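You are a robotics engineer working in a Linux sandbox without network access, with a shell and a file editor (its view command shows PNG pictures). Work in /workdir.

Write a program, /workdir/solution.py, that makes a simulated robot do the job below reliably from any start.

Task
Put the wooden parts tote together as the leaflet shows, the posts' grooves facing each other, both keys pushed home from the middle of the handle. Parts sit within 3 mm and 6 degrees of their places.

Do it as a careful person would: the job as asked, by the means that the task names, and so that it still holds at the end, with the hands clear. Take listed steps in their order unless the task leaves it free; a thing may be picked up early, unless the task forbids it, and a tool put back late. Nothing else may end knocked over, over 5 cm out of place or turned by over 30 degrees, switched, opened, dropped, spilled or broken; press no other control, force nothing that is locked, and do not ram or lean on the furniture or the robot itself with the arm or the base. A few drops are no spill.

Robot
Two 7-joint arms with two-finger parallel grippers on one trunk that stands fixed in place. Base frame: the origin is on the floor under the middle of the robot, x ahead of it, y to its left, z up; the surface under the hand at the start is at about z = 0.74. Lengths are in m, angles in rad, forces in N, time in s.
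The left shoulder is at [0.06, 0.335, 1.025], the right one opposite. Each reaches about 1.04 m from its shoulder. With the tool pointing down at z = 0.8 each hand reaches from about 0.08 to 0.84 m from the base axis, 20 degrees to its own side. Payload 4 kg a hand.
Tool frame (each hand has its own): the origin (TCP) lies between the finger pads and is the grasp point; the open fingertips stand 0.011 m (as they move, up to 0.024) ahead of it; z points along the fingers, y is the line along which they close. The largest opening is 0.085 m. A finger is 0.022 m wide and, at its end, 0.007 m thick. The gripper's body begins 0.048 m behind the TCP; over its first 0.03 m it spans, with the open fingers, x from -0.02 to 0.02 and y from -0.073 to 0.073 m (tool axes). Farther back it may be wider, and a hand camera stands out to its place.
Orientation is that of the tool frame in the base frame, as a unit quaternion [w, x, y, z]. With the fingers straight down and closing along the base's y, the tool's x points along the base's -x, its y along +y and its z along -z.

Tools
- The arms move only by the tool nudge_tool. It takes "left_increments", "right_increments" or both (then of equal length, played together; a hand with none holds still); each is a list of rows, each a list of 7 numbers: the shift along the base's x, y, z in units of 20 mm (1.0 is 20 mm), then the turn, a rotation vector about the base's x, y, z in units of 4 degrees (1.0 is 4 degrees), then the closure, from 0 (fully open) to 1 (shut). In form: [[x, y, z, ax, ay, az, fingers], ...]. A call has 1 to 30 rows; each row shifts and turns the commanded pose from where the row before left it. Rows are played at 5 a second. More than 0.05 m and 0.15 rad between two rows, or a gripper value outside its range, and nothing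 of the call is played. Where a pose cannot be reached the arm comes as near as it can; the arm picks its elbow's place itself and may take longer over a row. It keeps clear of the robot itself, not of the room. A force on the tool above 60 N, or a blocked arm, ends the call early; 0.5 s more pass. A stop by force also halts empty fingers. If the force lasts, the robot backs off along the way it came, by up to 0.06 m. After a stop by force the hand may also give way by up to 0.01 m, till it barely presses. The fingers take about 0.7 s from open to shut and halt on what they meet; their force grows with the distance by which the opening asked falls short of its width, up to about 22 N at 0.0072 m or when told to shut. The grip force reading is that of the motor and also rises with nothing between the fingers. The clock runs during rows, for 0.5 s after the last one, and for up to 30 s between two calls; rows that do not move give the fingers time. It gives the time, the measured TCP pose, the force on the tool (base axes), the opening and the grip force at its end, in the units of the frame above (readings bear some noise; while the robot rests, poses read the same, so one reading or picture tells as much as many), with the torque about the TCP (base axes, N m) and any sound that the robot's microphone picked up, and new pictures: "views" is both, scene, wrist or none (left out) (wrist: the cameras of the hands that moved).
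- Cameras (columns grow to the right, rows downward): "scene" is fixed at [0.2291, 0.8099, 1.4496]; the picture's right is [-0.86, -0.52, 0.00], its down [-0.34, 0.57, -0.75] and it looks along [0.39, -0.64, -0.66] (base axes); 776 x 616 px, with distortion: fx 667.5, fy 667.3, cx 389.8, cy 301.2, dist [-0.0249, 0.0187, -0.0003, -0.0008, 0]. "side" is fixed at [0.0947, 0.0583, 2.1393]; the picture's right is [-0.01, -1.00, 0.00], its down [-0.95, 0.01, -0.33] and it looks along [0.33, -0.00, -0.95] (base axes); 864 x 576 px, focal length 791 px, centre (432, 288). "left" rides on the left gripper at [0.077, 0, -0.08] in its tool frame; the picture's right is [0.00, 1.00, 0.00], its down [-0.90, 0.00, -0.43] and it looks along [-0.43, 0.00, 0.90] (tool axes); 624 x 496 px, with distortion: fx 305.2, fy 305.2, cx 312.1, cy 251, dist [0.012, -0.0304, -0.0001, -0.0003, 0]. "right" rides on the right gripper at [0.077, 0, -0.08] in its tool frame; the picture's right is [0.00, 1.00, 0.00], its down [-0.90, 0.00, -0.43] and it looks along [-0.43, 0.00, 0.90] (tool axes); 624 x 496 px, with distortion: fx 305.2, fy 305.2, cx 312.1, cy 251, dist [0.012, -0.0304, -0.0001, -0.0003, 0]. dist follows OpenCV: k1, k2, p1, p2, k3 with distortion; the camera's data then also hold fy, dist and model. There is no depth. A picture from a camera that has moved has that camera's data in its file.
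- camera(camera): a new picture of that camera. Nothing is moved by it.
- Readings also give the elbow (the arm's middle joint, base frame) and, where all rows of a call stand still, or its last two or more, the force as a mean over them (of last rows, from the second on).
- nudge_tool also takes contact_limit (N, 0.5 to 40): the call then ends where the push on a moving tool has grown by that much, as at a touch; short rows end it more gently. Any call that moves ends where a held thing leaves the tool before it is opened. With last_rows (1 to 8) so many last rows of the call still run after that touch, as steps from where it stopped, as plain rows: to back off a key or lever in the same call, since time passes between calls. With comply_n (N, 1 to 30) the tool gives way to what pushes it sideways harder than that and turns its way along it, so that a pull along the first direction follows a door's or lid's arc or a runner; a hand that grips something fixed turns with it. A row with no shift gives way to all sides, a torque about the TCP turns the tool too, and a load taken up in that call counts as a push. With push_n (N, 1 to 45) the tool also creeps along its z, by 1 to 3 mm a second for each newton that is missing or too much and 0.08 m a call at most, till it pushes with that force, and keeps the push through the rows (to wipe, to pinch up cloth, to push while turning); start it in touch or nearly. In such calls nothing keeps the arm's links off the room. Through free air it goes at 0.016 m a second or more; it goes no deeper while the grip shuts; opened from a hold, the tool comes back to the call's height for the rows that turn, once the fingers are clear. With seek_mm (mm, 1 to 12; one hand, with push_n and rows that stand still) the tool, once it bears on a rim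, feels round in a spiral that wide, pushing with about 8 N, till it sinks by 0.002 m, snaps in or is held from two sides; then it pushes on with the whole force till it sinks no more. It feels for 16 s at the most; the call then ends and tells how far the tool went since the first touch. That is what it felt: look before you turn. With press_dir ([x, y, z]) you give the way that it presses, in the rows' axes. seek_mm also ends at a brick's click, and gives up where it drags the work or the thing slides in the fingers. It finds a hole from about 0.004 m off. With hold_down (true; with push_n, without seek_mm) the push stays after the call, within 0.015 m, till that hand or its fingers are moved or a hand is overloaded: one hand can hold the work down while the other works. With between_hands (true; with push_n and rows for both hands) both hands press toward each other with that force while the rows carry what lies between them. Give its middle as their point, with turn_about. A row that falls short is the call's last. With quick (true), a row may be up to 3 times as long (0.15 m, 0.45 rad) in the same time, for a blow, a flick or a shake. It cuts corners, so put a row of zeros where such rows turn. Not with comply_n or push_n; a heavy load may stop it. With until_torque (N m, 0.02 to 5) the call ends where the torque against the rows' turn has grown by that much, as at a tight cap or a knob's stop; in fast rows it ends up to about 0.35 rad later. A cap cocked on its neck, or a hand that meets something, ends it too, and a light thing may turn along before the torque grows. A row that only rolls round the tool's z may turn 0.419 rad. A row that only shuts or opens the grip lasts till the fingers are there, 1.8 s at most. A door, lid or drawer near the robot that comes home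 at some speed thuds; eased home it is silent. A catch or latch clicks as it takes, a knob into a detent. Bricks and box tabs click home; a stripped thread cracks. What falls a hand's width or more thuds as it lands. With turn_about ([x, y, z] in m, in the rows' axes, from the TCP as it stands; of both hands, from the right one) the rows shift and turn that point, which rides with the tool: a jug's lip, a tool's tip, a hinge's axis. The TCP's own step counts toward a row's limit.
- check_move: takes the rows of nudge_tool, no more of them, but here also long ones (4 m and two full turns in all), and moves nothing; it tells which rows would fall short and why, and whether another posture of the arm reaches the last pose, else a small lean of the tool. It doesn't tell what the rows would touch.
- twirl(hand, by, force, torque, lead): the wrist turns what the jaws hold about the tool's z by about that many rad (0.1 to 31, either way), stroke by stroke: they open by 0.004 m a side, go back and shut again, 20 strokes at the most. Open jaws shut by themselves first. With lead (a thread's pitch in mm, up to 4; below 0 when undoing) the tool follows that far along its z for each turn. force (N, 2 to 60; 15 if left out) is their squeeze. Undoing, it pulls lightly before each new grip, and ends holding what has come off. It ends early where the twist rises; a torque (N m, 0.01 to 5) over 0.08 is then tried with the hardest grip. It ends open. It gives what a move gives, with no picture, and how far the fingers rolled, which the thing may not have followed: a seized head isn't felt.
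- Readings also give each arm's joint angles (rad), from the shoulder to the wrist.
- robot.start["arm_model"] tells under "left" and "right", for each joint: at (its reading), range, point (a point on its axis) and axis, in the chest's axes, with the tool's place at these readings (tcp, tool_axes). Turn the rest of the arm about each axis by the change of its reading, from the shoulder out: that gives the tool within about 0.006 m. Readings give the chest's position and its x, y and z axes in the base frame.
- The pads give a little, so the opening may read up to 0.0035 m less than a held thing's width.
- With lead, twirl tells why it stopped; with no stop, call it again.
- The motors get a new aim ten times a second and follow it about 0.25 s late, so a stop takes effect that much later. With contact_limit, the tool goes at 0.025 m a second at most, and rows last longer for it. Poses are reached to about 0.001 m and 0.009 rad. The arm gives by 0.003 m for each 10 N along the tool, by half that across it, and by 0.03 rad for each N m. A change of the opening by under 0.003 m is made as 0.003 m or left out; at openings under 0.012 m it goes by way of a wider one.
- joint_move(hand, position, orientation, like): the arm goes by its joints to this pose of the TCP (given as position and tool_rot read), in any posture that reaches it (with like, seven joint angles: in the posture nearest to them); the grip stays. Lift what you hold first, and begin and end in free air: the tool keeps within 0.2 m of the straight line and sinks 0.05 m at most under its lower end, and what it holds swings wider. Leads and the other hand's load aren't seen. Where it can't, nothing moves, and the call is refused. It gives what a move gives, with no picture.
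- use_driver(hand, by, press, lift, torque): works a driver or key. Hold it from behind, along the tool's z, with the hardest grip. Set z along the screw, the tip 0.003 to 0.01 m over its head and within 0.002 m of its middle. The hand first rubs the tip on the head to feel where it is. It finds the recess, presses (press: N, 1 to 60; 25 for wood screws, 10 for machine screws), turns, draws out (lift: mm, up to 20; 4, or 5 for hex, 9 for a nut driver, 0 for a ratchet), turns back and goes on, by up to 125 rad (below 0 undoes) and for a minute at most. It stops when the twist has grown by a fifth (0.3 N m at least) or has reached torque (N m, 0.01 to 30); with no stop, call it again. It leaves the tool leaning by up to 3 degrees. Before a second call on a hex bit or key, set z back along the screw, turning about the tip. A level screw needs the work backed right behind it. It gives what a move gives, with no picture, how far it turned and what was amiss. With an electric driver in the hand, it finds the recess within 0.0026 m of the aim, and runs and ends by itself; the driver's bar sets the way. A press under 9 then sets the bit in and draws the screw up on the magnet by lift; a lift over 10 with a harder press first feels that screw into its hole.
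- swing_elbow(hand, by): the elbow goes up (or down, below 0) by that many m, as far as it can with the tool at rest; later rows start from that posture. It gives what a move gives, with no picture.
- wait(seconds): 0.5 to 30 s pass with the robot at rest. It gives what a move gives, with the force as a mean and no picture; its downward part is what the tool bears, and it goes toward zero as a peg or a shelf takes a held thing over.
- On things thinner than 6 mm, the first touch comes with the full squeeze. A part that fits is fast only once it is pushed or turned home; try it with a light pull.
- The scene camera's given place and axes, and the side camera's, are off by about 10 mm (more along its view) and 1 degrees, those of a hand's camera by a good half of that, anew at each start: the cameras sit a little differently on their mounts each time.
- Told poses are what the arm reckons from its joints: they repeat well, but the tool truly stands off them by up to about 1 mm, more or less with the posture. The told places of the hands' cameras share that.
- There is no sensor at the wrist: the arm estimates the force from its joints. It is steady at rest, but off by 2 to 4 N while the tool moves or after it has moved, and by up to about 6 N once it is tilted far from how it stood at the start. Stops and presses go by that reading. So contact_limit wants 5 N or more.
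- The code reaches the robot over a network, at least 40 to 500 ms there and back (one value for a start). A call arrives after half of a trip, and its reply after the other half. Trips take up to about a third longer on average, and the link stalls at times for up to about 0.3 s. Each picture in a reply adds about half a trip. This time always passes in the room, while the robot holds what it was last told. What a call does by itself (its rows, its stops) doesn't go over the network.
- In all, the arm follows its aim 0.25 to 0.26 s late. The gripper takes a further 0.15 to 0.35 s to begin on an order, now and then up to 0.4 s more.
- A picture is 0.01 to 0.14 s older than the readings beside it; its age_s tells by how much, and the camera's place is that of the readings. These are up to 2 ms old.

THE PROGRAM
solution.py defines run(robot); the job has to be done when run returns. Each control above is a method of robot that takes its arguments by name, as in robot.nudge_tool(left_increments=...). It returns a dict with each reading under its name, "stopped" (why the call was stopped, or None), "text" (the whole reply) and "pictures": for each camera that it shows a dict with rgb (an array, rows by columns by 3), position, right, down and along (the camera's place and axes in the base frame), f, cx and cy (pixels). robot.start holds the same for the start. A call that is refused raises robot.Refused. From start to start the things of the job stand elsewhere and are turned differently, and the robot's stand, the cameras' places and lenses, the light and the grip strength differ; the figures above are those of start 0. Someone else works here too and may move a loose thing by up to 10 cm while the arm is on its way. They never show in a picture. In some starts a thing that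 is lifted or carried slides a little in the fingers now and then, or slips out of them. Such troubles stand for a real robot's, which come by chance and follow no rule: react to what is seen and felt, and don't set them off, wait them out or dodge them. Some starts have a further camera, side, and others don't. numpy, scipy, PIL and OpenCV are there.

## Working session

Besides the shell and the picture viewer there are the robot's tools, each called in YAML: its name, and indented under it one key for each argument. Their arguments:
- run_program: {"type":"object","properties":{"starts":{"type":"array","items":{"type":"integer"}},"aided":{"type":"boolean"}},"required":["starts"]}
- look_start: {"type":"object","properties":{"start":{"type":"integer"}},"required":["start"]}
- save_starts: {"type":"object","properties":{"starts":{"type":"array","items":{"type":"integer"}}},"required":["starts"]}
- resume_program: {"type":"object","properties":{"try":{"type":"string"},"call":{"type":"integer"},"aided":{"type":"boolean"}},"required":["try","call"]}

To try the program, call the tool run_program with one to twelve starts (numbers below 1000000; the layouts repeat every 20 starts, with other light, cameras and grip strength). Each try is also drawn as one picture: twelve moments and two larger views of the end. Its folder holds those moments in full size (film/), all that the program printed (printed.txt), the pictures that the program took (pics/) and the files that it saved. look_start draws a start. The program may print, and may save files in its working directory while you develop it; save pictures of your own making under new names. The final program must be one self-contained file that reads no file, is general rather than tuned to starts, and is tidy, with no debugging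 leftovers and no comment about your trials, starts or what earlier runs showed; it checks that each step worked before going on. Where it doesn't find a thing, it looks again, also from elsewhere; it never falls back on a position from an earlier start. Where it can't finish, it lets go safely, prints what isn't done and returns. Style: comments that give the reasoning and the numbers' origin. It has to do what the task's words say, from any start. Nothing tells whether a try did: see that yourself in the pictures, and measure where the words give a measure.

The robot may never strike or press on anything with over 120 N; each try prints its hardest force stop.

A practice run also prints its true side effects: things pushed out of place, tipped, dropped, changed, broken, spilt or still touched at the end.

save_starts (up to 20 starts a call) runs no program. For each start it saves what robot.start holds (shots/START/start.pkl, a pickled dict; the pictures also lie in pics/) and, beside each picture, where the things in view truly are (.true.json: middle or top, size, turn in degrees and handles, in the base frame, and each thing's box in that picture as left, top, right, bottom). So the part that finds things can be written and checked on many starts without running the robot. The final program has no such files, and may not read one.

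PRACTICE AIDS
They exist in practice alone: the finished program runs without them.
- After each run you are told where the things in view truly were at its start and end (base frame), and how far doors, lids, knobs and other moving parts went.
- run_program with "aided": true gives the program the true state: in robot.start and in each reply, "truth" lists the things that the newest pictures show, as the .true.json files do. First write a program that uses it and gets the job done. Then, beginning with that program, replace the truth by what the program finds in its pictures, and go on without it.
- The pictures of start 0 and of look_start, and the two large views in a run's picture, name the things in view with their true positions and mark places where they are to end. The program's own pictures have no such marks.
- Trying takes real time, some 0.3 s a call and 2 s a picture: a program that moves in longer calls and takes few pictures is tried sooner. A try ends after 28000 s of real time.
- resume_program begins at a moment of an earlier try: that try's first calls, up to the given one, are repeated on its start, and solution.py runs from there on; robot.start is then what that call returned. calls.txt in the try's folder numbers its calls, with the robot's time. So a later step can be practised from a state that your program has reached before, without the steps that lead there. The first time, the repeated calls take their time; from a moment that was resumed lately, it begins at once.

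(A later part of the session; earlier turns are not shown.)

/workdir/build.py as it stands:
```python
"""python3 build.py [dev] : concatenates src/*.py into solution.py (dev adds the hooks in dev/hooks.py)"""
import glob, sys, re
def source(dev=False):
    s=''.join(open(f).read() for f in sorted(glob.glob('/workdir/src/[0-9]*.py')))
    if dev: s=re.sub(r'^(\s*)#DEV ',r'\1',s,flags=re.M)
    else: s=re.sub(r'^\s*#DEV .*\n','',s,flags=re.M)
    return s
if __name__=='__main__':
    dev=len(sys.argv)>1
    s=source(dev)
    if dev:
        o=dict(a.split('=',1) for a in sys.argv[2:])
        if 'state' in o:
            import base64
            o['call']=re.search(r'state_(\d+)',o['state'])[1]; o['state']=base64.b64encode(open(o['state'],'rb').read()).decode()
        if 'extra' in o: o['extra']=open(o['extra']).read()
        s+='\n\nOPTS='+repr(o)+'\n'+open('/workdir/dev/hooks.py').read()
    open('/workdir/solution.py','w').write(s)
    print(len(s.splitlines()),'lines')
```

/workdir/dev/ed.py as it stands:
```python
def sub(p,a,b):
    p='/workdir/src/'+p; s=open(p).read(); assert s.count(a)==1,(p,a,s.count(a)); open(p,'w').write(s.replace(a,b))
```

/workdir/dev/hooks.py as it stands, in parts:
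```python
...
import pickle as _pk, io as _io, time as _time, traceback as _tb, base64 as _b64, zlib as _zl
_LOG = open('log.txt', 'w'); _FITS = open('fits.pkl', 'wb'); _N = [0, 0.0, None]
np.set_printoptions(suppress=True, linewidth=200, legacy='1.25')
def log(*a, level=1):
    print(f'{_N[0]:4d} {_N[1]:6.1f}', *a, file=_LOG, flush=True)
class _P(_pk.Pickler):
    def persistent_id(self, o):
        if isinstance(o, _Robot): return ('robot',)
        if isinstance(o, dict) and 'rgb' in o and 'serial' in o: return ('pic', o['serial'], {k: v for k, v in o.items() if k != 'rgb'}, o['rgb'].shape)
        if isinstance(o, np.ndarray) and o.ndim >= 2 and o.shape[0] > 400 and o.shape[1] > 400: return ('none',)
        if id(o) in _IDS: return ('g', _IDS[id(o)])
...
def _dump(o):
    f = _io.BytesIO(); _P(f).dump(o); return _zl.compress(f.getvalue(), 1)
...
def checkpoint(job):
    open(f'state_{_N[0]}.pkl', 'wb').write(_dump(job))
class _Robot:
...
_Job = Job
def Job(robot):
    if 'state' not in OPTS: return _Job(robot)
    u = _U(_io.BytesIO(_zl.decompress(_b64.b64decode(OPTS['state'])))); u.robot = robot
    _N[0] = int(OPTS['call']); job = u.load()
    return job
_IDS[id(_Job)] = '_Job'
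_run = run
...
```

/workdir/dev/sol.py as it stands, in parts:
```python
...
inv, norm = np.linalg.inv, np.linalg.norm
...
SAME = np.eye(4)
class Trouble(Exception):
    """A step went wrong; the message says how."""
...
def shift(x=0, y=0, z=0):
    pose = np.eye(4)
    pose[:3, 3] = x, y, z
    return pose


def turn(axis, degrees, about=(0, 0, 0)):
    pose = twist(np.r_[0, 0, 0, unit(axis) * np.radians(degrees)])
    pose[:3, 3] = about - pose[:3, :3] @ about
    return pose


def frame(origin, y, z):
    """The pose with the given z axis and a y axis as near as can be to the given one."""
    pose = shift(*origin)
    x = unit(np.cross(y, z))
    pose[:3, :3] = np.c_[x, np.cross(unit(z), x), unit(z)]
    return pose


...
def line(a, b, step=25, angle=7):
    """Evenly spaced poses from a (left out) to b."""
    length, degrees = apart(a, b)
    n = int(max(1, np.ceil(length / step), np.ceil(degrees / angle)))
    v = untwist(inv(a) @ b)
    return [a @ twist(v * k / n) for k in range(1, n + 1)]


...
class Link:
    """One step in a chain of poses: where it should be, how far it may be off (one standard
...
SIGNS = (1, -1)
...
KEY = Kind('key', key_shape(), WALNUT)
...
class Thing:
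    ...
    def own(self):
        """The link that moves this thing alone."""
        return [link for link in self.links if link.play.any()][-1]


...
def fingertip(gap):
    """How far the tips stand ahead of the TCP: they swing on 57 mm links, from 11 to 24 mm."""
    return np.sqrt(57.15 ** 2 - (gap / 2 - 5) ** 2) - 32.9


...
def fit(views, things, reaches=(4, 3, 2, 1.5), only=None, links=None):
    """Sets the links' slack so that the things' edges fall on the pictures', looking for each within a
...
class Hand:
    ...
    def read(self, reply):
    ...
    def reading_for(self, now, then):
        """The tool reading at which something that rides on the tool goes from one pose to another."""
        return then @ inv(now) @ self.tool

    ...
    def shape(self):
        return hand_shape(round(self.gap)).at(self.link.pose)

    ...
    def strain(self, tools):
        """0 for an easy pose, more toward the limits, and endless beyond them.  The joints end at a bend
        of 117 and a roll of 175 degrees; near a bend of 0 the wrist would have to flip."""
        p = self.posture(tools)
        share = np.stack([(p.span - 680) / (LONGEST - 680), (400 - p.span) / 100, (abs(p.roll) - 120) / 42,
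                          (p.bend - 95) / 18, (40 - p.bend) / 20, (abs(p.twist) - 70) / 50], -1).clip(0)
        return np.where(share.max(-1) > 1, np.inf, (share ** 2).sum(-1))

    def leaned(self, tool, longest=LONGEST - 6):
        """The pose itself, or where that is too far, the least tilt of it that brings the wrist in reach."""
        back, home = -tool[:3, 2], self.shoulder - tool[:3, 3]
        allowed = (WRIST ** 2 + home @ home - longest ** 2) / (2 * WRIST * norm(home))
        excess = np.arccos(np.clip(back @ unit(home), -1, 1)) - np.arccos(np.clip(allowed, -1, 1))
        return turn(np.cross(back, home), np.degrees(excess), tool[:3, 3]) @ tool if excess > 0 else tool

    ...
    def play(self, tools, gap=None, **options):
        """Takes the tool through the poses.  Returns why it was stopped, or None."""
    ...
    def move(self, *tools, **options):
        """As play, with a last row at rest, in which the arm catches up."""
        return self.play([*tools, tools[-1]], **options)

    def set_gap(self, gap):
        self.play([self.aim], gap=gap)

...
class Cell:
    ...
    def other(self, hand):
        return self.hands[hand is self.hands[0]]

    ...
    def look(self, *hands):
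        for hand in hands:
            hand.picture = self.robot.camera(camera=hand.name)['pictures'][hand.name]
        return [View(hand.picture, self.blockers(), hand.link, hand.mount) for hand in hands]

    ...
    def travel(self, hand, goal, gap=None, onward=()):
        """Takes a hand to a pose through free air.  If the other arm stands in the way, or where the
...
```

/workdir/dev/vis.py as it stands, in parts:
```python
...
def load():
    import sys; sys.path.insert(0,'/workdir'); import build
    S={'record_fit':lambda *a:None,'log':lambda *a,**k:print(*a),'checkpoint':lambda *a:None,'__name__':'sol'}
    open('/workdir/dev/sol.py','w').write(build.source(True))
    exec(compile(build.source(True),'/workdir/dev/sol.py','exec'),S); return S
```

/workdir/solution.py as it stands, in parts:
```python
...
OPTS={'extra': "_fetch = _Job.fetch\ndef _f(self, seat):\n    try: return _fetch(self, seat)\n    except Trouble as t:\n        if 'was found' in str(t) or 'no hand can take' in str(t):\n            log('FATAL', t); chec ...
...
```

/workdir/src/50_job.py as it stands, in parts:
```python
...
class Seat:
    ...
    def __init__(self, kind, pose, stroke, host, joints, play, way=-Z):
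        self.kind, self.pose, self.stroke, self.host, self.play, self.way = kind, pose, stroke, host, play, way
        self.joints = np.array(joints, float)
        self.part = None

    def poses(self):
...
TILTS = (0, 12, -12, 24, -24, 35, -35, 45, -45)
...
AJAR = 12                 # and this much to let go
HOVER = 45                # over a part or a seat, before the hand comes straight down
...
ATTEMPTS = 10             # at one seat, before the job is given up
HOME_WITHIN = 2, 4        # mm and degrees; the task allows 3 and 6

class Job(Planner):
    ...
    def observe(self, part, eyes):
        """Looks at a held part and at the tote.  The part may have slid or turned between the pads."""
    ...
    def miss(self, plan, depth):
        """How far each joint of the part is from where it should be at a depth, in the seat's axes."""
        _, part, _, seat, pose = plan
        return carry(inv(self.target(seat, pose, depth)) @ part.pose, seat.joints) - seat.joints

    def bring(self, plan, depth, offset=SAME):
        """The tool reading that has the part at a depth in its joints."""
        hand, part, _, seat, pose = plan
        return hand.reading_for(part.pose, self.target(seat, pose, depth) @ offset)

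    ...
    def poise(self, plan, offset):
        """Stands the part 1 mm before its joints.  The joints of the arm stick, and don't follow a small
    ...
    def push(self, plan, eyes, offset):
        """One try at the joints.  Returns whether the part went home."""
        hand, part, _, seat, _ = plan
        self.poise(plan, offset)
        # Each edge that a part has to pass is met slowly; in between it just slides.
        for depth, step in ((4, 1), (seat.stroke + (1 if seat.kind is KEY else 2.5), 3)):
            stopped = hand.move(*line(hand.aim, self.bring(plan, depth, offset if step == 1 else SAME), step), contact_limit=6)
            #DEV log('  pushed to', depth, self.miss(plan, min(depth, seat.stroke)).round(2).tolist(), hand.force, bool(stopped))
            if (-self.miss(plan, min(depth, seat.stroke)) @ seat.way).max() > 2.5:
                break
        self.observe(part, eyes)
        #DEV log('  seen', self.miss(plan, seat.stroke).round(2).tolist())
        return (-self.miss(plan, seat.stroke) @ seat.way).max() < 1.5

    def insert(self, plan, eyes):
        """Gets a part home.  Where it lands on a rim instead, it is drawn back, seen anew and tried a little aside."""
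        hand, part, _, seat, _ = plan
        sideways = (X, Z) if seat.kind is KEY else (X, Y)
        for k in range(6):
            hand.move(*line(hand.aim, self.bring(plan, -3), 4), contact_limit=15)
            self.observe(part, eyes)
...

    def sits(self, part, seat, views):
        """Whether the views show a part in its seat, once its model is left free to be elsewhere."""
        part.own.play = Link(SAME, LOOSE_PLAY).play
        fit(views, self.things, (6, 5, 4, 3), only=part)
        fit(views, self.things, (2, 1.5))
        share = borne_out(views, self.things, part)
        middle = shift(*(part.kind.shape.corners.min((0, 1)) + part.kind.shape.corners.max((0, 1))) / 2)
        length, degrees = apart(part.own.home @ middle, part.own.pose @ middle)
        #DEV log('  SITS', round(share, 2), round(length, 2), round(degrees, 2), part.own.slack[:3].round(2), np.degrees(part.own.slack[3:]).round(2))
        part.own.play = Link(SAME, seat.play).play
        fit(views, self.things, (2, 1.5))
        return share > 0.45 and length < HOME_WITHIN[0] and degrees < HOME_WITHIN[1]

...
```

```bash
cd /workdir && ls runs/011_start2 | head -50; ls runs/011_start2/state_*; awk '$1>=445 && $1<=560' runs/011_start2/log.txt | cut -c1-220 | head -150
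```

```text
calls.txt
film
film.png
fits.pkl
log.txt
pics
printed.txt
solution.py
state_105.pkl
state_130.pkl
state_156.pkl
state_183.pkl
state_210.pkl
state_235.pkl
state_264.pkl
state_28.pkl
state_294.pkl
state_320.pkl
state_343.pkl
state_368.pkl
state_396.pkl
state_424.pkl
state_451.pkl
state_53.pkl
state_534.pkl
state_567.pkl
state_581.pkl
state_587.pkl
state_593.pkl
state_599.pkl
state_605.pkl
state_611.pkl
state_617.pkl
runs/011_start2/state_105.pkl
runs/011_start2/state_130.pkl
runs/011_start2/state_156.pkl
runs/011_start2/state_183.pkl
runs/011_start2/state_210.pkl
runs/011_start2/state_235.pkl
runs/011_start2/state_264.pkl
runs/011_start2/state_28.pkl
runs/011_start2/state_294.pkl
runs/011_start2/state_320.pkl
runs/011_start2/state_343.pkl
runs/011_start2/state_368.pkl
runs/011_start2/state_396.pkl
runs/011_start2/state_424.pkl
runs/011_start2/state_451.pkl
runs/011_start2/state_53.pkl
runs/011_start2/state_534.pkl
runs/011_start2/state_567.pkl
runs/011_start2/state_581.pkl
runs/011_start2/state_587.pkl
runs/011_start2/state_593.pkl
runs/011_start2/state_599.pkl
runs/011_start2/state_605.pkl
runs/011_start2/state_611.pkl
runs/011_start2/state_617.pkl
 445  835.0    play right 12 {'contact_limit': 6} err [-0.6  0.6  2.3] 0.1 F [-1.8  0.6  4.1] gap 36.1 swivel 15 roll -49 
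 445  835.0   pushed to 34.5 [[-0.51, 0.6, -0.15], [-0.69, 0.6, -0.18]] [-1.8  0.6  4.1] False
 447  835.0    slide [0. 0.] 0.0 0
 447  835.0    borne out 177 225 across 24 24
 447  835.0   observe 0.78 moved [ 0.  0. -0.] [-0.4 -0.1 -0. ] base [0.18 0.08]
 447  835.0   seen [[-0.34, -0.0, -0.02], [0.01, -0.0, 0.36]]
 448  837.4    play right 1  err [-0.4  0.3  1.5] 0.11 F [-0.8  0.7  0.6] gap 48.0 swivel 15 roll -49 
 449  838.6    play right 3  err [ 0.  -0.  -1.7] 0.0 F [-2.1 -0.3  0.2] gap 48.0 swivel 15 roll -50 
 451  838.6    borne out 233 286 across 26 27
 451  838.6   SITS 0.81 0.37 0.75 [-0.27  0.1   0.01] [-0.07 -0.74  0.08]
 452  845.6    play left 19  err [ 0.3 -0.2 -0.3] 0.26 F [0.2 0.4 0.1] gap 85.1 swivel -35 roll 70 
 453  847.3    raised elbow left 35 swivel -13
 454  848.8    play right 1  err [ 0.  -0.2 -1.4] 0.0 F [-1.5  0.3  0.1] gap 85.1 swivel 15 roll -50 
 455  852.3    play right 14  err [ 0.1 -0.7 -0.4] 0.27 F [-0.4  0.9  0.2] gap 85.1 swivel 9 roll -79 
 456  852.3   patches key [(-86.0, -448.0, -14.0, 0.84), (-40.0, -312.0, 0.0, 0.41), (210.0, -244.0, -14.0, 0.23), (280.0, -248.0, -14.0, 0.24)]
 457  856.4    play right 14  err [ 0.3  0.4 -0.6] 0.27 F [0.2 1.4 0.7] gap 85.1 swivel 9 roll -96 
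 459  861.5    play right 21  err [1.5 0.6 0.5] 0.13 F [0.1 2.6 0.1] gap 85.1 swivel -16 roll -2 
 461  865.7    play right 17  err [ 0.4 -0.2  0.5] 0.19 F [ 0.2 -0.2  0.1] gap 85.1 swivel -20 roll 42 
 463  871.6    play right 25  err [-0.3  1.3  0.4] 0.28 F [-0.9  1.6  0.2] gap 85.1 swivel -12 roll -33 
 464  871.6     candidate [ -80.2 -447.8   -7.3] up [ 0.99 -0.15 -0.04] heading 51 edges 93 200 outline 1386 1975
 464  871.6     candidate [ -80.4 -448.1   -7.8] up [ 0.99 -0.13  0.01] heading 51 edges 93 200 outline 1392 1987
 464  871.6     candidate [ -85.1 -443.2  -14.1] up [0.02 0.   1.  ] heading 43 edges 150 185 outline 1473 2010
 464  871.6     candidate [ -85.1 -443.2  -14.1] up [0.01 0.   1.  ] heading 43 edges 174 222 outline 1469 2010
 464  871.6     candidate [ -88.8 -437.7   -6.9] up [-0.99 -0.15  0.06] heading 33 edges 86 219 outline 1355 1999
 464  871.6     candidate [ -80.  -447.6   -7.1] up [ 0.98 -0.18 -0.  ] heading 52 edges 89 204 outline 1401 1967
 464  871.6     candidate [ -84.9 -443.7   -0.6] up [ 0.07 -0.18 -0.98] heading 40 edges 88 198 outline 1352 1994
 464  871.6     candidate [ -81.5 -446.1   -0.5] up [ 0.79 -0.33 -0.51] heading 48 edges 60 215 outline 1186 1896
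 464  871.6     candidate [ -84.9 -442.8    1.5] up [-0.   -0.03 -1.  ] heading 42 edges 129 215 outline 1176 2028
 464  871.6 FOUND key [ -85.1 -443.2  -14.1] up [0.02 0.   1.  ] heading 43
 464  871.6 PLAN key [  0. 102.] right from [ -85. -443.] tool z [ 0.  0. -1.] y [1. 0. 0.] at [  0. -13.  27.]
 465  879.5    play right 1  err [-0.2  0.8  0.1] 0.27 F [-0.9  1.6  0.2] gap 36.1 swivel -12 roll -33 
 466  881.9    play right 9  err [-0.6  0.9 -0.1] 0.34 F [-1.4  0.7  0.1] gap 36.1 swivel 1 roll -59 
 467  881.9   pick look [-0.31  0.1  -0.72] [ 1.63  1.04 -0.48] arm [-0.05 -0.14  0.34]
 467  881.9    borne out 44 48 across 19 21
 468  884.9    play right 9 {'contact_limit': 8} err [-0.3 -0.1 -0.7] 0.36 F [-1.8  2.   0.3] gap 36.1 swivel 3 roll -61 
 469  886.5    play right 1  err [-0.2 -0.2 -0.4] 0.43 F [-1.6  2.5  0.2] gap 16.1 swivel 3 roll -62 
 470  887.5    play right 2 {'contact_limit': 20} err [-0.4  0.4  0.2] 0.0 F [-1.6  2.1 -1.3] gap 16.1 swivel 3 roll -62 
 472  895.3    play right 32  err [-0.2 -0.5  0.1] 0.4 F [-1.2  0.9 -0.2] gap 16.1 swivel 16 roll -46 
 473  897.0    play right 5 {'contact_limit': 10} err [ 0.2 -0.6  0. ] 0.17 F [-1.6  0.6  0.4] gap 16.1 swivel 16 roll -47 
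 473  897.0   watch 15 doubt [0.21, 0.34] [-277.   -4.  101.]
 474  902.0    play left 18  err [ 0.2 -0.1  0.1] 0.23 F [ 1.1  0.  -1.4] gap 85.1 swivel 10 roll 66 
 476  902.0    slide [ 0. -1.] -2.4 1
 476  902.0    borne out 46 72 across 20 37
 476  902.0   observe 0.62 moved [ 0.4  0.1 -0.9] [-0.1 -0.7  0. ] base [ 0.35 -0.03]
 477  904.1    play right 4 {'contact_limit': 15} err [ 0.4 -0.5  0.4] 0.32 F [-0.8  1.1 -0.8] gap 16.1 swivel 16 roll -46 
 479  904.1    slide [ 1. -2.] -3.2 0
 479  904.1    borne out 44 59 across 20 28
 479  904.1   observe 0.73 moved [ 0.3  0.  -0.4] [ 0.  -0.7  0. ] base [ 0.36 -0.44]
 480  906.1    play right 3  err [0.3 0.4 0.4] 0.33 F [-1.2  1.3 -0.5] gap 16.1 swivel 16 roll -47 
 480  906.1    poise [[0.07, 0.42, 0.34], [0.07, 0.39, 0.37]]
 481  908.1    play right 7 {'contact_limit': 6} err [ 0.  -0.8 -0.6] 0.14 F [-0.9  0.3 -1. ] gap 16.1 swivel 17 roll -46 
 481  908.1   pushed to 4 [[0.06, -0.8, -0.64], [0.06, -0.8, -0.65]] [-0.9  0.3 -1. ] False
 482  909.7    play right 9 {'contact_limit': 6} err [  0.4 -18.3  -0.2] 0.47 F [-1.  -0.2 -0.5] gap 16.1 swivel 16 roll -45 stopped in row 5 (right hand): the force on the tool changed by as much as was asked; the comma
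 482  909.7   pushed to 26.2 [[0.65, -17.44, -0.47], [0.65, -17.4, -0.47]] [-1.  -0.2 -0.5] True
 484  909.7    slide [ 1. -2.] -4.0 0
 484  909.7    borne out 34 57 across 21 38
 484  909.7   observe 0.58 moved [ 0.3  0.  -0.4] [-0.  -0.5 -0.1] base [0.41 0.31]
 484  909.7   seen [[1.17, -17.05, -0.47], [1.17, -17.02, -0.45]]
 485  911.8    play right 4 {'contact_limit': 15} err [-0.7  1.7 -0.1] 0.74 F [-1.7  4.5 -0.9] gap 16.1 swivel 17 roll -46 
 486  912.8    play right 2 {'contact_limit': 15} err [0.3 1.6 0.1] 0.51 F [-1.5  5.8 -0.6] gap 16.1 swivel 17 roll -46 
 488  912.8    slide [0. 0.] 0.0 0
 488  912.8    borne out 41 61 across 20 32
 488  912.8   observe 0.66 moved [-0.1  0.   0. ] [-0.  -0.3  0.1] base [ 0.3  -0.46]
 489  914.7    play right 3  err [0.4 0.1 0.2] 0.36 F [-1.3  4.7  0.4] gap 16.1 swivel 17 roll -47 
 489  914.7    poise [[0.26, 0.25, 0.45], [0.26, 0.22, 0.45]]
 490  916.0    play right 3  err [0.2 0.  0.2] 0.3 F [-1.7  4.5  0.9] gap 16.1 swivel 17 roll -47 
 490  916.0    poise [[0.02, 0.12, 0.39], [0.02, 0.09, 0.4]]
 491  918.0    play right 7 {'contact_limit': 6} err [-0.3 -0.9 -0.4] 0.22 F [-0.9  0.7 -0.2] gap 16.1 swivel 17 roll -47 
 491  918.0   pushed to 4 [[-0.41, -0.87, -0.37], [-0.41, -0.9, -0.38]] [-0.9  0.7 -0.2] False
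 492  919.6    play right 9 {'contact_limit': 6} err [  0.6 -16.9   0.1] 0.22 F [-1.5 -0.1 -0.2] gap 16.1 swivel 17 roll -47 stopped in row 5 (right hand): the force on the tool changed by as much as was asked; the comma
 492  919.6   pushed to 26.2 [[0.33, -15.87, 0.03], [0.33, -15.9, 0.02]] [-1.5 -0.1 -0.2] True
 494  919.6    slide [0. 0.] -1.6 1
 494  919.6    borne out 35 55 across 21 36
 494  919.6   observe 0.63 moved [ 0.2 -0.  -0.3] [ 0.  -0.  -0.1] base [0.31 0.76]
 494  919.6   seen [[0.31, -16.89, -0.11], [0.31, -17.01, -0.11]]
 495  921.7    play right 4 {'contact_limit': 15} err [-0.7  2.  -0.1] 0.32 F [-0.8  5.9 -1. ] gap 16.1 swivel 17 roll -47 
 496  922.8    play right 2 {'contact_limit': 15} err [-0.7  1.3 -0. ] 0.35 F [-0.5  6.3 -1.4] gap 16.1 swivel 16 roll -47 
 498  922.8    slide [0. 0.] 0.8 0
 498  922.8    borne out 40 60 across 20 31
 498  922.8   observe 0.66 moved [-0.2  0.   0.2] [ 0.  -0.2  0.1] base [0.21 0.44]
 499  924.7    play right 3  err [-0.3  0.6  1.1] 0.12 F [-0.3  5.   0. ] gap 16.1 swivel 16 roll -47 
 499  924.7    poise [[-0.32, 0.59, 0.98], [-0.32, 0.6, 0.98]]
 500  925.9    play right 3  err [-0.7  0.4  1.1] 0.22 F [-0.6  5.8 -0.1] gap 16.1 swivel 17 roll -47 
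 500  925.9    poise [[-0.84, 0.4, 0.97], [-0.84, 0.39, 0.99]]
 501  927.1    play right 3  err [-0.2  0.2  0.8] 0.41 F [-0.9  5.3 -0.3] gap 16.1 swivel 17 roll -47 
 501  927.1    poise [[-0.03, 0.26, 0.84], [-0.03, 0.31, 0.86]]
 502  929.2    play right 7 {'contact_limit': 6} err [ 0.3 -1.2 -0.2] 0.41 F [-1.8  2.1  2.5] gap 16.1 swivel 17 roll -47 
 502  929.2   pushed to 4 [[0.52, -1.14, -0.66], [0.52, -1.09, -0.64]] [-1.8  2.1  2.5] False
 503  930.9    play right 9 {'contact_limit': 6} err [  0.9 -17.   -0.5] 0.41 F [-0.6  1.3  0.2] gap 16.1 swivel 17 roll -46 stopped in row 5 (right hand): the force on the tool changed by as much as was asked; the comma
 503  930.9   pushed to 26.2 [[1.0, -16.12, -0.78], [1.0, -16.09, -0.79]] [-0.6  1.3  0.2] True
 505  930.9    slide [-2.  3.] -0.8 2
 505  930.9    borne out 38 55 across 23 36
 505  930.9   observe 0.67 moved [ 0.2  0.  -0.3] [-0.   0.1 -0.1] base [0.4  0.69]
 505  930.9   seen [[0.83, -17.02, -0.38], [0.83, -17.08, -0.4]]
 506  933.0    play right 4 {'contact_limit': 15} err [-0.8  2.  -0.3] 0.3 F [-0.5  6.6 -0.1] gap 16.1 swivel 16 roll -47 
 507  934.0    play right 2 {'contact_limit': 15} err [-1.   1.5 -0.1] 0.26 F [ 0.2  7.1 -0.2] gap 16.1 swivel 16 roll -46 
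 509  934.0    slide [0. 0.] -1.6 0
 509  934.0    borne out 40 62 across 20 33
 509  934.0   observe 0.63 moved [-0.1 -0.1  0.1] [ 0.  -0.2  0.1] base [0.22 0.22]
 510  936.0    play right 3  err [ 0.2 -0.  -0.4] 0.04 F [-1.   6.2  0.1] gap 16.1 swivel 17 roll -47 
 510  936.0    poise [[0.18, -0.02, -0.39], [0.18, -0.02, -0.39]]
 511  938.0    play right 7 {'contact_limit': 6} err [-0.5 -0.6 -0.8] 0.14 F [-0.9  2.1 -0.7] gap 16.1 swivel 17 roll -47 
 511  938.0   pushed to 4 [[-0.16, -0.65, -0.45], [-0.16, -0.65, -0.46]] [-0.9  2.1 -0.7] False
 512  939.7    play right 9 {'contact_limit': 6} err [  0.3 -17.   -0.3] 0.15 F [-0.2  0.6 -0.8] gap 16.1 swivel 17 roll -46 stopped in row 5 (right hand): the force on the tool changed by as much as was asked; the comma
 512  939.7   pushed to 26.2 [[0.22, -16.08, -0.41], [0.22, -16.08, -0.41]] [-0.2  0.6 -0.8] True
 514  939.7    slide [0. 0.] -1.6 0
 514  939.7    borne out 35 55 across 21 36
 514  939.7   observe 0.63 moved [ 0.1 -0.  -0.1] [-0.   0.  -0.1] base [0.21 0.82]
 514  939.7   seen [[0.14, -16.95, -0.3], [0.14, -17.04, -0.32]]
 515  941.8    play right 4 {'contact_limit': 15} err [-0.4  2.1  0.2] 0.26 F [-0.4  4.  -0.9] gap 16.1 swivel 17 roll -47 
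 516  942.9    play right 2 {'contact_limit': 15} err [-0.2  1.8  0.3] 0.22 F [-0.2  5.5 -0.7] gap 16.1 swivel 17 roll -46 
 518  942.9    slide [0. 0.] 0.0 0
 518  942.9    borne out 37 60 across 18 31
 518  942.9   observe 0.61 moved [-0.1  0.1  0.2] [-0.  -0.2  0. ] base [0.05 0.45]
 519  944.8    play right 3  err [0.2 0.4 0.1] 0.27 F [ 0.1  4.9 -0.8] gap 16.1 swivel 17 roll -47 
 519  944.8    poise [[0.3, 0.48, 0.2], [0.3, 0.5, 0.22]]
 520  946.8    play right 7 {'contact_limit': 6} err [ 0.5 -1.3 -0.2] 0.3 F [-0.2  0.8 -1.3] gap 16.1 swivel 17 roll -47 
 520  946.8   pushed to 4 [[-0.04, -1.28, -0.29], [-0.04, -1.26, -0.26]] [-0.2  0.8 -1.3] False
 521  948.6    play right 9 {'contact_limit': 6} err [  0.6 -16.8  -0.5] 0.24 F [-0.1 -0.7 -0.5] gap 16.1 swivel 17 roll -46 stopped in row 6 (right hand): the force on the tool changed by as much as was asked; the comma
 521  948.6   pushed to 26.2 [[0.61, -15.81, -0.54], [0.61, -15.79, -0.51]] [-0.1 -0.7 -0.5] True
 523  948.6    slide [0. 0.] -1.6 1
 523  948.6    borne out 35 55 across 21 36
 523  948.6   observe 0.62 moved [ 0.1 -0.  -0.1] [-0.  0. -0.] base [0.18 0.71]
 523  948.6   seen [[0.42, -17.03, -0.43], [0.42, -17.07, -0.41]]
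 524  950.7    play right 4 {'contact_limit': 15} err [-0.9  1.5  0.7] 0.32 F [-0.7  4.7 -1.3] gap 16.1 swivel 17 roll -47 
 525  951.7    play right 2 {'contact_limit': 15} err [-0.6  1.5  0.5] 0.3 F [-0.8  4.7 -1.4] gap 16.1 swivel 17 roll -47 
 527  951.7    slide [0. 0.] 0.8 0
 527  951.7    borne out 40 62 across 20 31
 527  951.7   observe 0.63 moved [-0.2  0.   0.2] [ 0.  -0.2  0. ] base [0.09 0.53]
 528  953.6    play right 3  err [-0.2  0.2  0.4] 0.3 F [-1.4  4.1 -0.1] gap 16.1 swivel 17 roll -47 
 528  953.6    poise [[-0.06, 0.33, 0.56], [-0.06, 0.34, 0.53]]
 529  954.8    play right 3  err [-0.5  0.   0.3] 0.18 F [-0.6  5.  -1.2] gap 16.1 swivel 17 roll -47 
 529  954.8    poise [[-0.4, 0.11, 0.39], [-0.4, 0.11, 0.38]]
 530  956.9    play right 7 {'contact_limit': 6} err [-0.3 -0.3 -0.6] 0.1 F [-0.7  0.8 -1.9] gap 16.1 swivel 16 roll -47 
 530  956.9   pushed to 4 [[0.13, -0.26, -0.91], [0.13, -0.25, -0.92]] [-0.7  0.8 -1.9] False
 531  958.6    play right 9 {'contact_limit': 6} err [  1.  -16.9  -0.5] 0.76 F [-2.  -0.6 -0.2] gap 16.1 swivel 17 roll -46 stopped in row 6 (right hand): the force on the tool changed by as much as was asked; the comma
 531  958.6   pushed to 26.2 [[1.13, -16.15, -1.02], [1.13, -16.13, -1.02]] [-2.  -0.6 -0.2] True
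 533  958.6    slide [-2.  3.] -0.8 3
 533  958.6    borne out 35 55 across 21 36
 533  958.6   observe 0.63 moved [ 0.2 -0.  -0.2] [ 0.   0.3 -0.1] base [0.22 1.1 ]
 533  958.6   seen [[1.16, -17.05, -0.4], [1.16, -17.08, -0.4]]
 534  960.7    play right 4 {'contact_limit': 15} err [-1.   1.7  0.1] 0.76 F [-0.7  3.8 -2.2] gap 16.1 swivel 17 roll -47 
 534  960.7 TROUBLE the key would not go in
 535  961.5    play left 1 {'contact_limit': 20} err [-0.  0.  0.] 0.0 F [ 1.4  0.  -1.6] gap 85.1 swivel 10 roll 66 
 536  963.6    play right 7 {'contact_limit': 20} err [-0.6 -0.6  0.2] 0.34 F [-1.2 -0.9 -4. ] gap 16.1 swivel 17 roll -48 
 537  965.0    play right 4  err [-0.5 -0.1  1. ] 0.46 F [-0.3  1.  -1.5] gap 16.1 swivel 17 roll -48 
 538  966.7    play right 5 {'contact_limit': 10} err [-0.5  0.1 -0.2] 0.22 F [-0.2  0.6 -0.5] gap 16.1 swivel 16 roll -47 
 538  966.7   watch 15 doubt [0.22, 0.33] [-207. -119.  172.]
 539  972.1    play left 20  err [-0.2 -0.5  0.1] 0.52 F [ 1.5  2.6 -1.5] gap 85.1 swivel 37 roll -19 
 540  974.3    raised elbow left 50 swivel 13
```

```bash
cd /workdir && cat dev/vis.py dev/show.py dev/replay.py dev/ed.py; ls start0/pics
```

```text
"""dev helpers: overlay of marks on a view"""
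import numpy as np, cv2
from PIL import Image
def overlay(S, view, things, scale=2, crop=None, hands=False):
    m=S['Marks'](view,things); blockers=view.hands
    im=cv2.resize(np.clip(view.rgb,0,255).astype(np.uint8),None,fx=scale,fy=scale,interpolation=cv2.INTER_CUBIC)
    if len(m.owner):
        f=m.found(); px=m.pixels
        for (u,v),w,ok in zip((px+.5)*scale-.5,m.weight,f):
            if w==0: continue
            c=(255,255,0) if w<.2 else ((0,255,0) if ok>.5 else (255,0,0))
            im[int(round(v)),int(round(u))]=c
            if scale>=2 and w>=.2: im[int(round(v))+1,int(round(u))]=c; im[int(round(v)),int(round(u))+1]=c
    if hands:
        for cs in S['carry'](np.linalg.inv(view.pose),blockers.corners):
            if cs[:,2].min()>5:
                h=cv2.convexHull(((view.project(cs)+.5)*scale).astype(np.int32)); cv2.polylines(im,[h],True,(255,0,255),1)
    if crop: x0,y0,x1,y1=[int(c*scale) for c in crop]; im=im[y0:y1,x0:x1]
    return im
def sheet(ims,out='/workdir/v/a.png',cols=2):
    h=max(i.shape[0] for i in ims); w=max(i.shape[1] for i in ims)
    W=np.zeros((h*((len(ims)+cols-1)//cols),w*cols,3),np.uint8)
    for k,i in enumerate(ims): W[(k//cols)*h:(k//cols)*h+i.shape[0],(k%cols)*w:(k%cols)*w+i.shape[1]]=i
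    Image.fromarray(W).save(out)
def load():
    import sys; sys.path.insert(0,'/workdir'); import build
    S={'record_fit':lambda *a:None,'log':lambda *a,**k:print(*a),'checkpoint':lambda *a:None,'__name__':'sol'}
    open('/workdir/dev/sol.py','w').write(build.source(True))
    exec(compile(build.source(True),'/workdir/dev/sol.py','exec'),S); return S
"""show.py run scale crop(px or 0) call...: overlays of the last fit at those calls, centred on the held/last part"""
import vis,replay,numpy as np,sys
S=vis.load(); globals().update({k:v for k,v in S.items() if k[:2]!='__'})
run,scale,crop=sys.argv[1],float(sys.argv[2]),int(sys.argv[3]); plain='plain' in sys.argv; calls=[int(a) for a in sys.argv[4:] if a.isdigit()]
cols=int(([a[5:] for a in sys.argv if a[:5]=='cols=']+[2])[0])
last={}
for n,o in replay.fits(S,run,lambda n:n in calls): last[n]=o
ims=[]
for n in calls:
    views,things,reaches,only=last[n]
    if only!='locate': fit(views,things,reaches,only)
    part=only if isinstance(only,Thing) else next((t for t in things if len(t.links)==3 and t.links[0].play[0]>0 and t.links[0] is not things[0].links[0]),things[-1])
    for v in views:
        im=cv2.resize(np.array(v.picture['rgb']),None,fx=scale,fy=scale,interpolation=cv2.INTER_CUBIC) if plain else vis.overlay(S,v,things,scale)
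        if crop:
            c=v.project(carry(inv(v.pose),reaches[1] if only=='locate' else carry(part.pose,part.kind.shape.corners.mean((0,1)))))*scale
            h=int(crop*scale/2); u,w=np.clip(c,h,np.array(im.shape[1::-1])-h).astype(int); im=im[w-h:w+h,u-h:u+h]
        ims.append(im)
vis.sheet(ims,cols=cols)
"""loads the fits recorded in a run, with their pictures"""
import pickle,zlib,io,glob,os,re,numpy as np,json
from PIL import Image
def pictures(run):
    calls=[int(l.split()[0]) for l in open(f'/workdir/runs/{run}/calls.txt') if l.split()[-1]=='camera']
    files=sorted((f for f in glob.glob(f'/workdir/runs/{run}/pics/*.png') if not os.path.basename(f).startswith('000')),key=lambda f:int(os.path.basename(f).split('_')[0]))
    return dict(zip(calls[len(calls)-len(files):],files))
def fits(S,run,want=None):
    m=pictures(run)
    class U(pickle.Unpickler):
        def persistent_load(s,p):
            if p[0]=='pic':
                n,c=p[1].split('_'); f=m.get(int(n)) or f'/workdir/runs/{run}/pics/000_{c}.png'
                return dict(p[2],rgb=np.array(Image.open(f).convert('RGB')),file=f)
            if p[0]=='g': return S[p[1].replace('_Job','Job')]
    f=open(f'/workdir/runs/{run}/fits.pkl','rb')
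    while True:
        try: n,d=pickle.load(f)
        except EOFError: return
        if want is None or want(n):
            o=U(io.BytesIO(zlib.decompress(d))).load()
            for v in o[0]:
                for k in('rgb','colours'): v.__dict__.pop(k,None)
            yield n,o
def sub(p,a,b):
    p='/workdir/src/'+p; s=open(p).read(); assert s.count(a)==1,(p,a,s.count(a)); open(p,'w').write(s.replace(a,b))
000_left.json
000_left.png
000_right.json
000_right.png
000_scene.json
000_scene.png
000_side.json
000_side.png
```

View /workdir/start0/pics/000_scene.png

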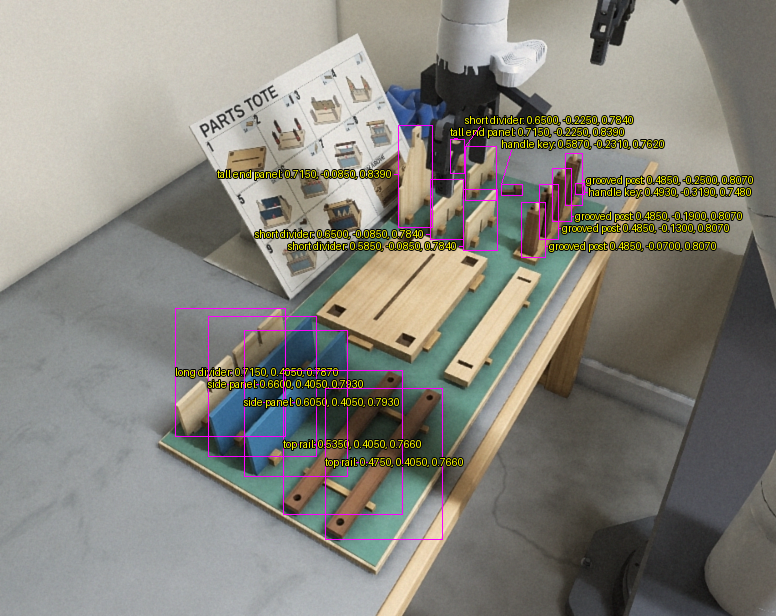

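```bash
cd /workdir && python3 dev/show.py 011_start2 3 130 479 484 plain cols=4 2>&1 | tail -3
```

```text
(no output)
```

View /workdir/v/a.png

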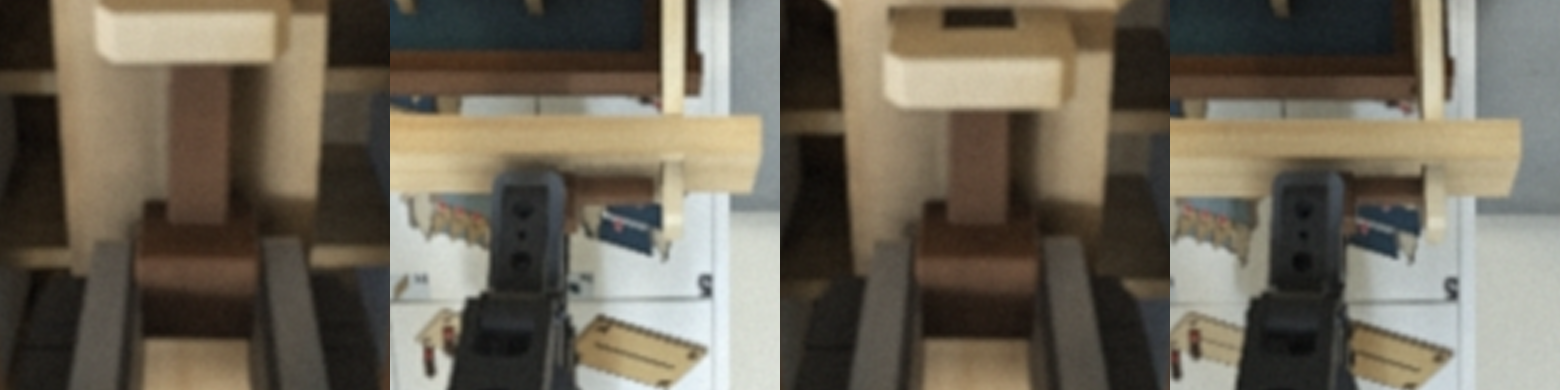

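```bash
cd /workdir && cat > /tmp/e1.py <<'EOF'
import sys; sys.path.insert(0,'/workdir/dev')
from ed import sub
sub('50_job.py', """        self.observe(part, eyes)
        self.insert(plan, eyes)
        hand.load = None
        part.links = (*self.base.links, Link(pose, seat.play))
        hand.set_gap(grasp.width + AJAR)
        hand.move(hand.leaned(shift(z=HOVER + 10) @ hand.tool))
        if not self.sits(part, seat, self.look(*eyes)):
""", """        self.observe(part, eyes)
        if seat.kind is KEY:
            return self.start_key(plan, eyes)
        self.insert(plan, eyes)
        hand.load = None
        part.links = (*self.base.links, Link(pose, seat.play))
        hand.set_gap(grasp.width + AJAR)
        hand.move(hand.leaned(shift(z=HOVER + 10) @ hand.tool))
        if not self.sits(part, seat, self.look(*eyes)):
""")
sub('50_job.py', """    def sits(self, part, seat, views):
""", '''    def start_key(self, plan, eyes):
        """A key binds once it is 3 mm in its tenon, and from there on drags the loose frame along, either way.
        So the hand that brought it only starts it, and lets go with the frame upright again."""
        hand, part, grasp, seat, pose = plan
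        hand.move(*line(hand.aim, self.bring(plan, -3), 4), contact_limit=15)
        self.observe(part, eyes)
        self.poise(plan, SAME)
        for depth in (KEY_BINDS + 3, KEY_BINDS):
            hand.move(*line(hand.aim, self.bring(plan, depth), 1), contact_limit=6)
            #DEV log('  key to', depth, self.miss(plan, depth).round(2).tolist(), hand.force); self.look(*eyes)
        hand.load, seat.started = None, part
        part.links = (*self.base.links, Link(pose @ shift(y=KEY_BINDS - seat.stroke), (1, 3, 0.5, 1, 1, 3)))
        hand.set_gap(grasp.width + AJAR)
        hand.move(hand.leaned(shift(z=HOVER + 10) @ hand.tool))
        fit(self.look(*eyes), self.things)
        #DEV log('  key let go', part.own.slack[:3].round(2), np.degrees(part.own.slack[3:]).round(1))
        self.press_key(seat)

    def press_key(self, seat):
        """Squeezes a started key home, with one finger behind its head and the other behind the tenon, so
        that nothing bears on the tote.  The fingers shut toward their middle, so the hand moves along."""
        part, place = seat.started, self.base.pose @ seat.pose
        tenon, head = 5.8, 12.6

        def astride(gap, tilt, side):
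            # The fingertips pass over the shank, 0.7 mm above the top of the tenon's hole.
            tips = (0, tenon - gap / 2, 10.3 + 3.8 * abs(np.tan(np.radians(tilt))))
            return place @ frame(tips, side * Y, -Z) @ turn(Y, tilt) @ shift(z=-fingertip(gap))

        def way(tilt, side):
            on = shift(*6 * place[:3, 1]) @ astride(wide, tilt, side)
            return [shift(z=HOVER) @ on, on, astride(tenon + head, tilt, side)]
        wide = tenon + head + seat.stroke + 12
        options = sorted(((hand.strain(np.array(way(*stance))).max() + (stance[0] / 20) ** 2 + norm(place[:2, 3] - hand.shoulder[:2]) / 400, hand, stance)
                          for hand in self.hands for stance in itertools.product(TILTS[:5], SIGNS)), key=lambda option: option[0])
        _, hand, stance = options[0]
        over, on, _ = way(*stance)
        #DEV log('PRESS', hand.name, stance, round(options[0][0], 2))
        self.travel(hand, over, wide, [on])
        fit(self.look(hand), self.things)
        #DEV log('  key', part.own.slack[:3].round(2), np.degrees(part.own.slack[3:]).round(1), 'arm', hand.link.slack[:3].round(2))
        if hand.move(*line(hand.tool, hand.reading_for(hand.link.pose, on), 5), contact_limit=8):
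            raise Trouble('the fingers did not get astride the key')
        #DEV w = self.other(hand); self.look(hand, w)
        gap = tenon + head + seat.stroke - KEY_BINDS
        hand.play([hand.reading_for(hand.link.pose, astride(gap, *stance))] * 3, gap=gap + 2)
        for _ in range(10):
            gap = hand.gap
            hand.move(hand.reading_for(hand.link.pose, astride(max(gap - 3, tenon + head), *stance)))
            hand.set_gap(gap - 7.5)
            #DEV log('  squeezed', round(gap, 1), round(hand.gap, 1), 'grip', _N[2][hand.name + '_finger_force'], hand.force); self.look(hand, w)
            if hand.gap < tenon + head + 1.2 or hand.gap > gap - 0.5:
                break
        home = hand.gap < tenon + head + 1.2
        hand.move(hand.reading_for(hand.link.pose, astride(hand.gap, *stance)))
        hand.set_gap(hand.gap + AJAR)
        hand.move(hand.leaned(shift(z=HOVER) @ hand.tool))
        if not home:
            raise Trouble('the key would not go home')
        part.links = (*self.base.links, Link(seat.pose, seat.play))
        #DEV self.look(w)
        self.sits(part, seat, self.look(hand))
        part.seat, seat.part = seat, part

    def sits(self, part, seat, views):
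''')
sub('50_job.py', "HOME_WITHIN = 2, 4 ", "KEY_BINDS = 3\nHOME_WITHIN = 2, 4 ")
sub('50_job.py', "        self.part = None\n", "        self.part = self.started = None\n")
EOF
python3 /tmp/e1.py && cat > dev/x_once.py <<'EOF'
ATTEMPTS = 2
_press = _Job.press_key
def _p(self, seat):
    try: _press(self, seat)
    except Trouble as t:
        log('FATAL', t); raise RuntimeError(t)
_Job.press_key = _p
EOF
python3 build.py dev state=runs/011_start2/state_451.pkl extra=dev/x_once.py; sed -n 449,453p runs/011_start2/calls.txt
```

```text
2091 lines
449 838.6 s nudge_tool
450 838.8 s camera
451 839.0 s camera
452 845.6 s nudge_tool
453 847.3 s swing_elbow
```

resume_program:
  try: "011_start2"
  call: 451

```text
start 2: the program ran to its end; ended at 852 s after 5 calls; force stops 0; side effects: none; picture: runs/012_start2/film.png
truly, at the start (base frame, m): grooved post middle [0.435, -0.22, 0.807], turned -90.0 degrees; grooved post middle [0.435, -0.28, 0.807], turned 0.0 degrees; grooved post middle [0.435, -0.34, 0.807], turned -90.0 degrees; grooved post middle [0.435, -0.4, 0.807], turned -180.0 degrees; long divider middle [0.665, 0.255, 0.787], turned -90.0 degrees; tall end panel middle [0.665, -0.235, 0.839], turned -90.0 degrees; side panel middle [0.61, 0.255, 0.793], turned -90.0 degrees; top rail middle [0.485, 0.255, 0.766], turned -90.0 degrees; handle key middle [0.517, -0.332, 0.762], turned 137.0 degrees; tall end panel middle [0.665, -0.375, 0.839], turned -90.0 degrees; side panel middle [0.555, 0.255, 0.793], turned -90.0 degrees; top rail middle [0.425, 0.255, 0.766], turned -90.0 degrees; handle key middle [0.485, -0.469, 0.748], turned 42.0 degrees; short divider middle [0.6, -0.235, 0.784], turned -90.0 degrees; short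 divider middle [0.6, -0.375, 0.784], turned -90.0 degrees; short divider middle [0.535, -0.235, 0.784], turned -90.0 degrees
truly, at the end (base frame, m): grooved post middle [0.505, -0.135, 0.811], turned 0.0 degrees; grooved post middle [0.505, 0.075, 0.811], turned -90.0 degrees; grooved post middle [0.625, 0.076, 0.811], turned -180.0 degrees; grooved post middle [0.625, -0.135, 0.811], turned 90.0 degrees; long divider middle [0.565, -0.03, 0.799], turned 90.0 degrees; tall end panel middle [0.566, -0.135, 0.857], turned -180.0 degrees; side panel middle [0.505, -0.03, 0.811], turned 90.0 degrees; top rail middle [0.505, -0.03, 0.856], turned -90.0 degrees; handle key middle [0.517, -0.332, 0.762], turned 137.0 degrees; tall end panel middle [0.565, 0.076, 0.857], turned -180.0 degrees; side panel middle [0.625, -0.03, 0.811], turned 90.0 degrees; top rail middle [0.625, -0.03, 0.856], turned 90.0 degrees; handle key middle [0.485, -0.469, 0.748], turned 42.0 degrees; short divider middle [0.565, -0.03, 0.802], turned 0.0 degrees; short divider middle [0.566, -0.08, 0.802], turned 0.0 degrees; short divider middle [0.565, 0.021, 0.802], turned -180.0 degrees
iews for point, area in Sight(view, self.things).blobs(kind.colour)]
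                                                                        ~~~~~^^^^^^^^^^^^^^^^^^^
  File "solution.py", line 736, in __init__
    known = np.where((owner == k) & (sample(np.uint8(portrait.colours), pixels, cv2.INTER_NEAREST) == seen), seen, known)
                                                     ^^^^^^^^^^^^^^^^
    val = self.func(instance)
  File "solution.py", line 426, in colours
    rgb = cv2.GaussianBlur(self.rgb, (0, 0), 0.6)
cv2.error: OpenCV(4.12.0) /io/opencv/modules/imgproc/src/smooth.dispatch.cpp:618: error: (-215:Assertion failed) !_src.empty() in function 'GaussianBlur'
```

```bash
cd /workdir && python3 - <<'EOF'
s=open('dev/hooks.py').read()
s=s.replace("_N[0] = int(OPTS['call']); job = u.load()\n","_N[0] = int(OPTS['call']); job = u.load()\n    job.easel.portraits = [v for v in job.easel.portraits if v.__dict__.get('colours') is not None]\n")
s=s.replace("o.shape[0] > 400 and o.shape[1] > 400: return ('none',)","o.shape[0] > 400 and o.shape[1] > 400 and not (_KEEP[0] and o.ndim == 2): return ('none',)")
s=s.replace("_N = [0, 0.0, None]","_N = [0, 0.0, None]; _KEEP = [0]")
s=s.replace("    open(f'state_{_N[0]}.pkl', 'wb').write(_dump(job))","    for v in job.easel.portraits: v.colours\n    _KEEP[0] = 1; open(f'state_{_N[0]}.pkl', 'wb').write(_dump(job)); _KEEP[0] = 0")
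open('dev/hooks.py','w').write(s)
EOF
python3 build.py dev state=runs/011_start2/state_451.pkl extra=dev/x_once.py
```

```text
2093 lines
```

resume_program:
  try: "011_start2"
  call: 451

```text
start 2: the program ran to its end; ended at 1079 s after 153 calls; force stops 0; side effects: none; picture: runs/013_start2/film.png
truly, at the start (base frame, m): grooved post middle [0.435, -0.22, 0.807], turned -90.0 degrees; grooved post middle [0.435, -0.28, 0.807], turned 0.0 degrees; grooved post middle [0.435, -0.34, 0.807], turned -90.0 degrees; grooved post middle [0.435, -0.4, 0.807], turned -180.0 degrees; long divider middle [0.665, 0.255, 0.787], turned -90.0 degrees; tall end panel middle [0.665, -0.235, 0.839], turned -90.0 degrees; side panel middle [0.61, 0.255, 0.793], turned -90.0 degrees; top rail middle [0.485, 0.255, 0.766], turned -90.0 degrees; handle key middle [0.517, -0.332, 0.762], turned 137.0 degrees; tall end panel middle [0.665, -0.375, 0.839], turned -90.0 degrees; side panel middle [0.555, 0.255, 0.793], turned -90.0 degrees; top rail middle [0.425, 0.255, 0.766], turned -90.0 degrees; handle key middle [0.485, -0.469, 0.748], turned 42.0 degrees; short divider middle [0.6, -0.235, 0.784], turned -90.0 degrees; short divider middle [0.6, -0.375, 0.784], turned -90.0 degrees; short divider middle [0.535, -0.235, 0.784], turned -90.0 degrees
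truly, at the end (base frame, m): grooved post middle [0.506, -0.135, 0.811], turned 0.0 degrees; grooved post middle [0.505, 0.076, 0.811], turned -90.0 degrees; grooved post middle [0.625, 0.076, 0.811], turned -180.0 degrees; grooved post middle [0.625, -0.135, 0.811], turned 90.0 degrees; long divider middle [0.565, -0.03, 0.799], turned 90.0 degrees; tall end panel middle [0.565, -0.135, 0.857], turned -180.0 degrees; side panel middle [0.505, -0.03, 0.811], turned 90.0 degrees; top rail middle [0.505, -0.03, 0.856], turned -90.0 degrees; handle key middle [0.565, -0.137, 0.931], turned -90.0 degrees; tall end panel middle [0.565, 0.076, 0.857], turned -180.0 degrees; top rail middle [0.625, -0.03, 0.856], turned 90.0 degrees; handle key middle [0.565, 0.078, 0.931], turned 90.0 degrees; short divider middle [0.565, -0.03, 0.802], turned 0.0 degrees; short divider middle [0.566, -0.08, 0.802], turned 0.0 degrees; short divider middle [0.565, 0.022, 0.802], turned -180.0 degrees; handle bar middle [0.565, -0.03, 0.916], turned -90.0 degrees
The tote is complete.
```

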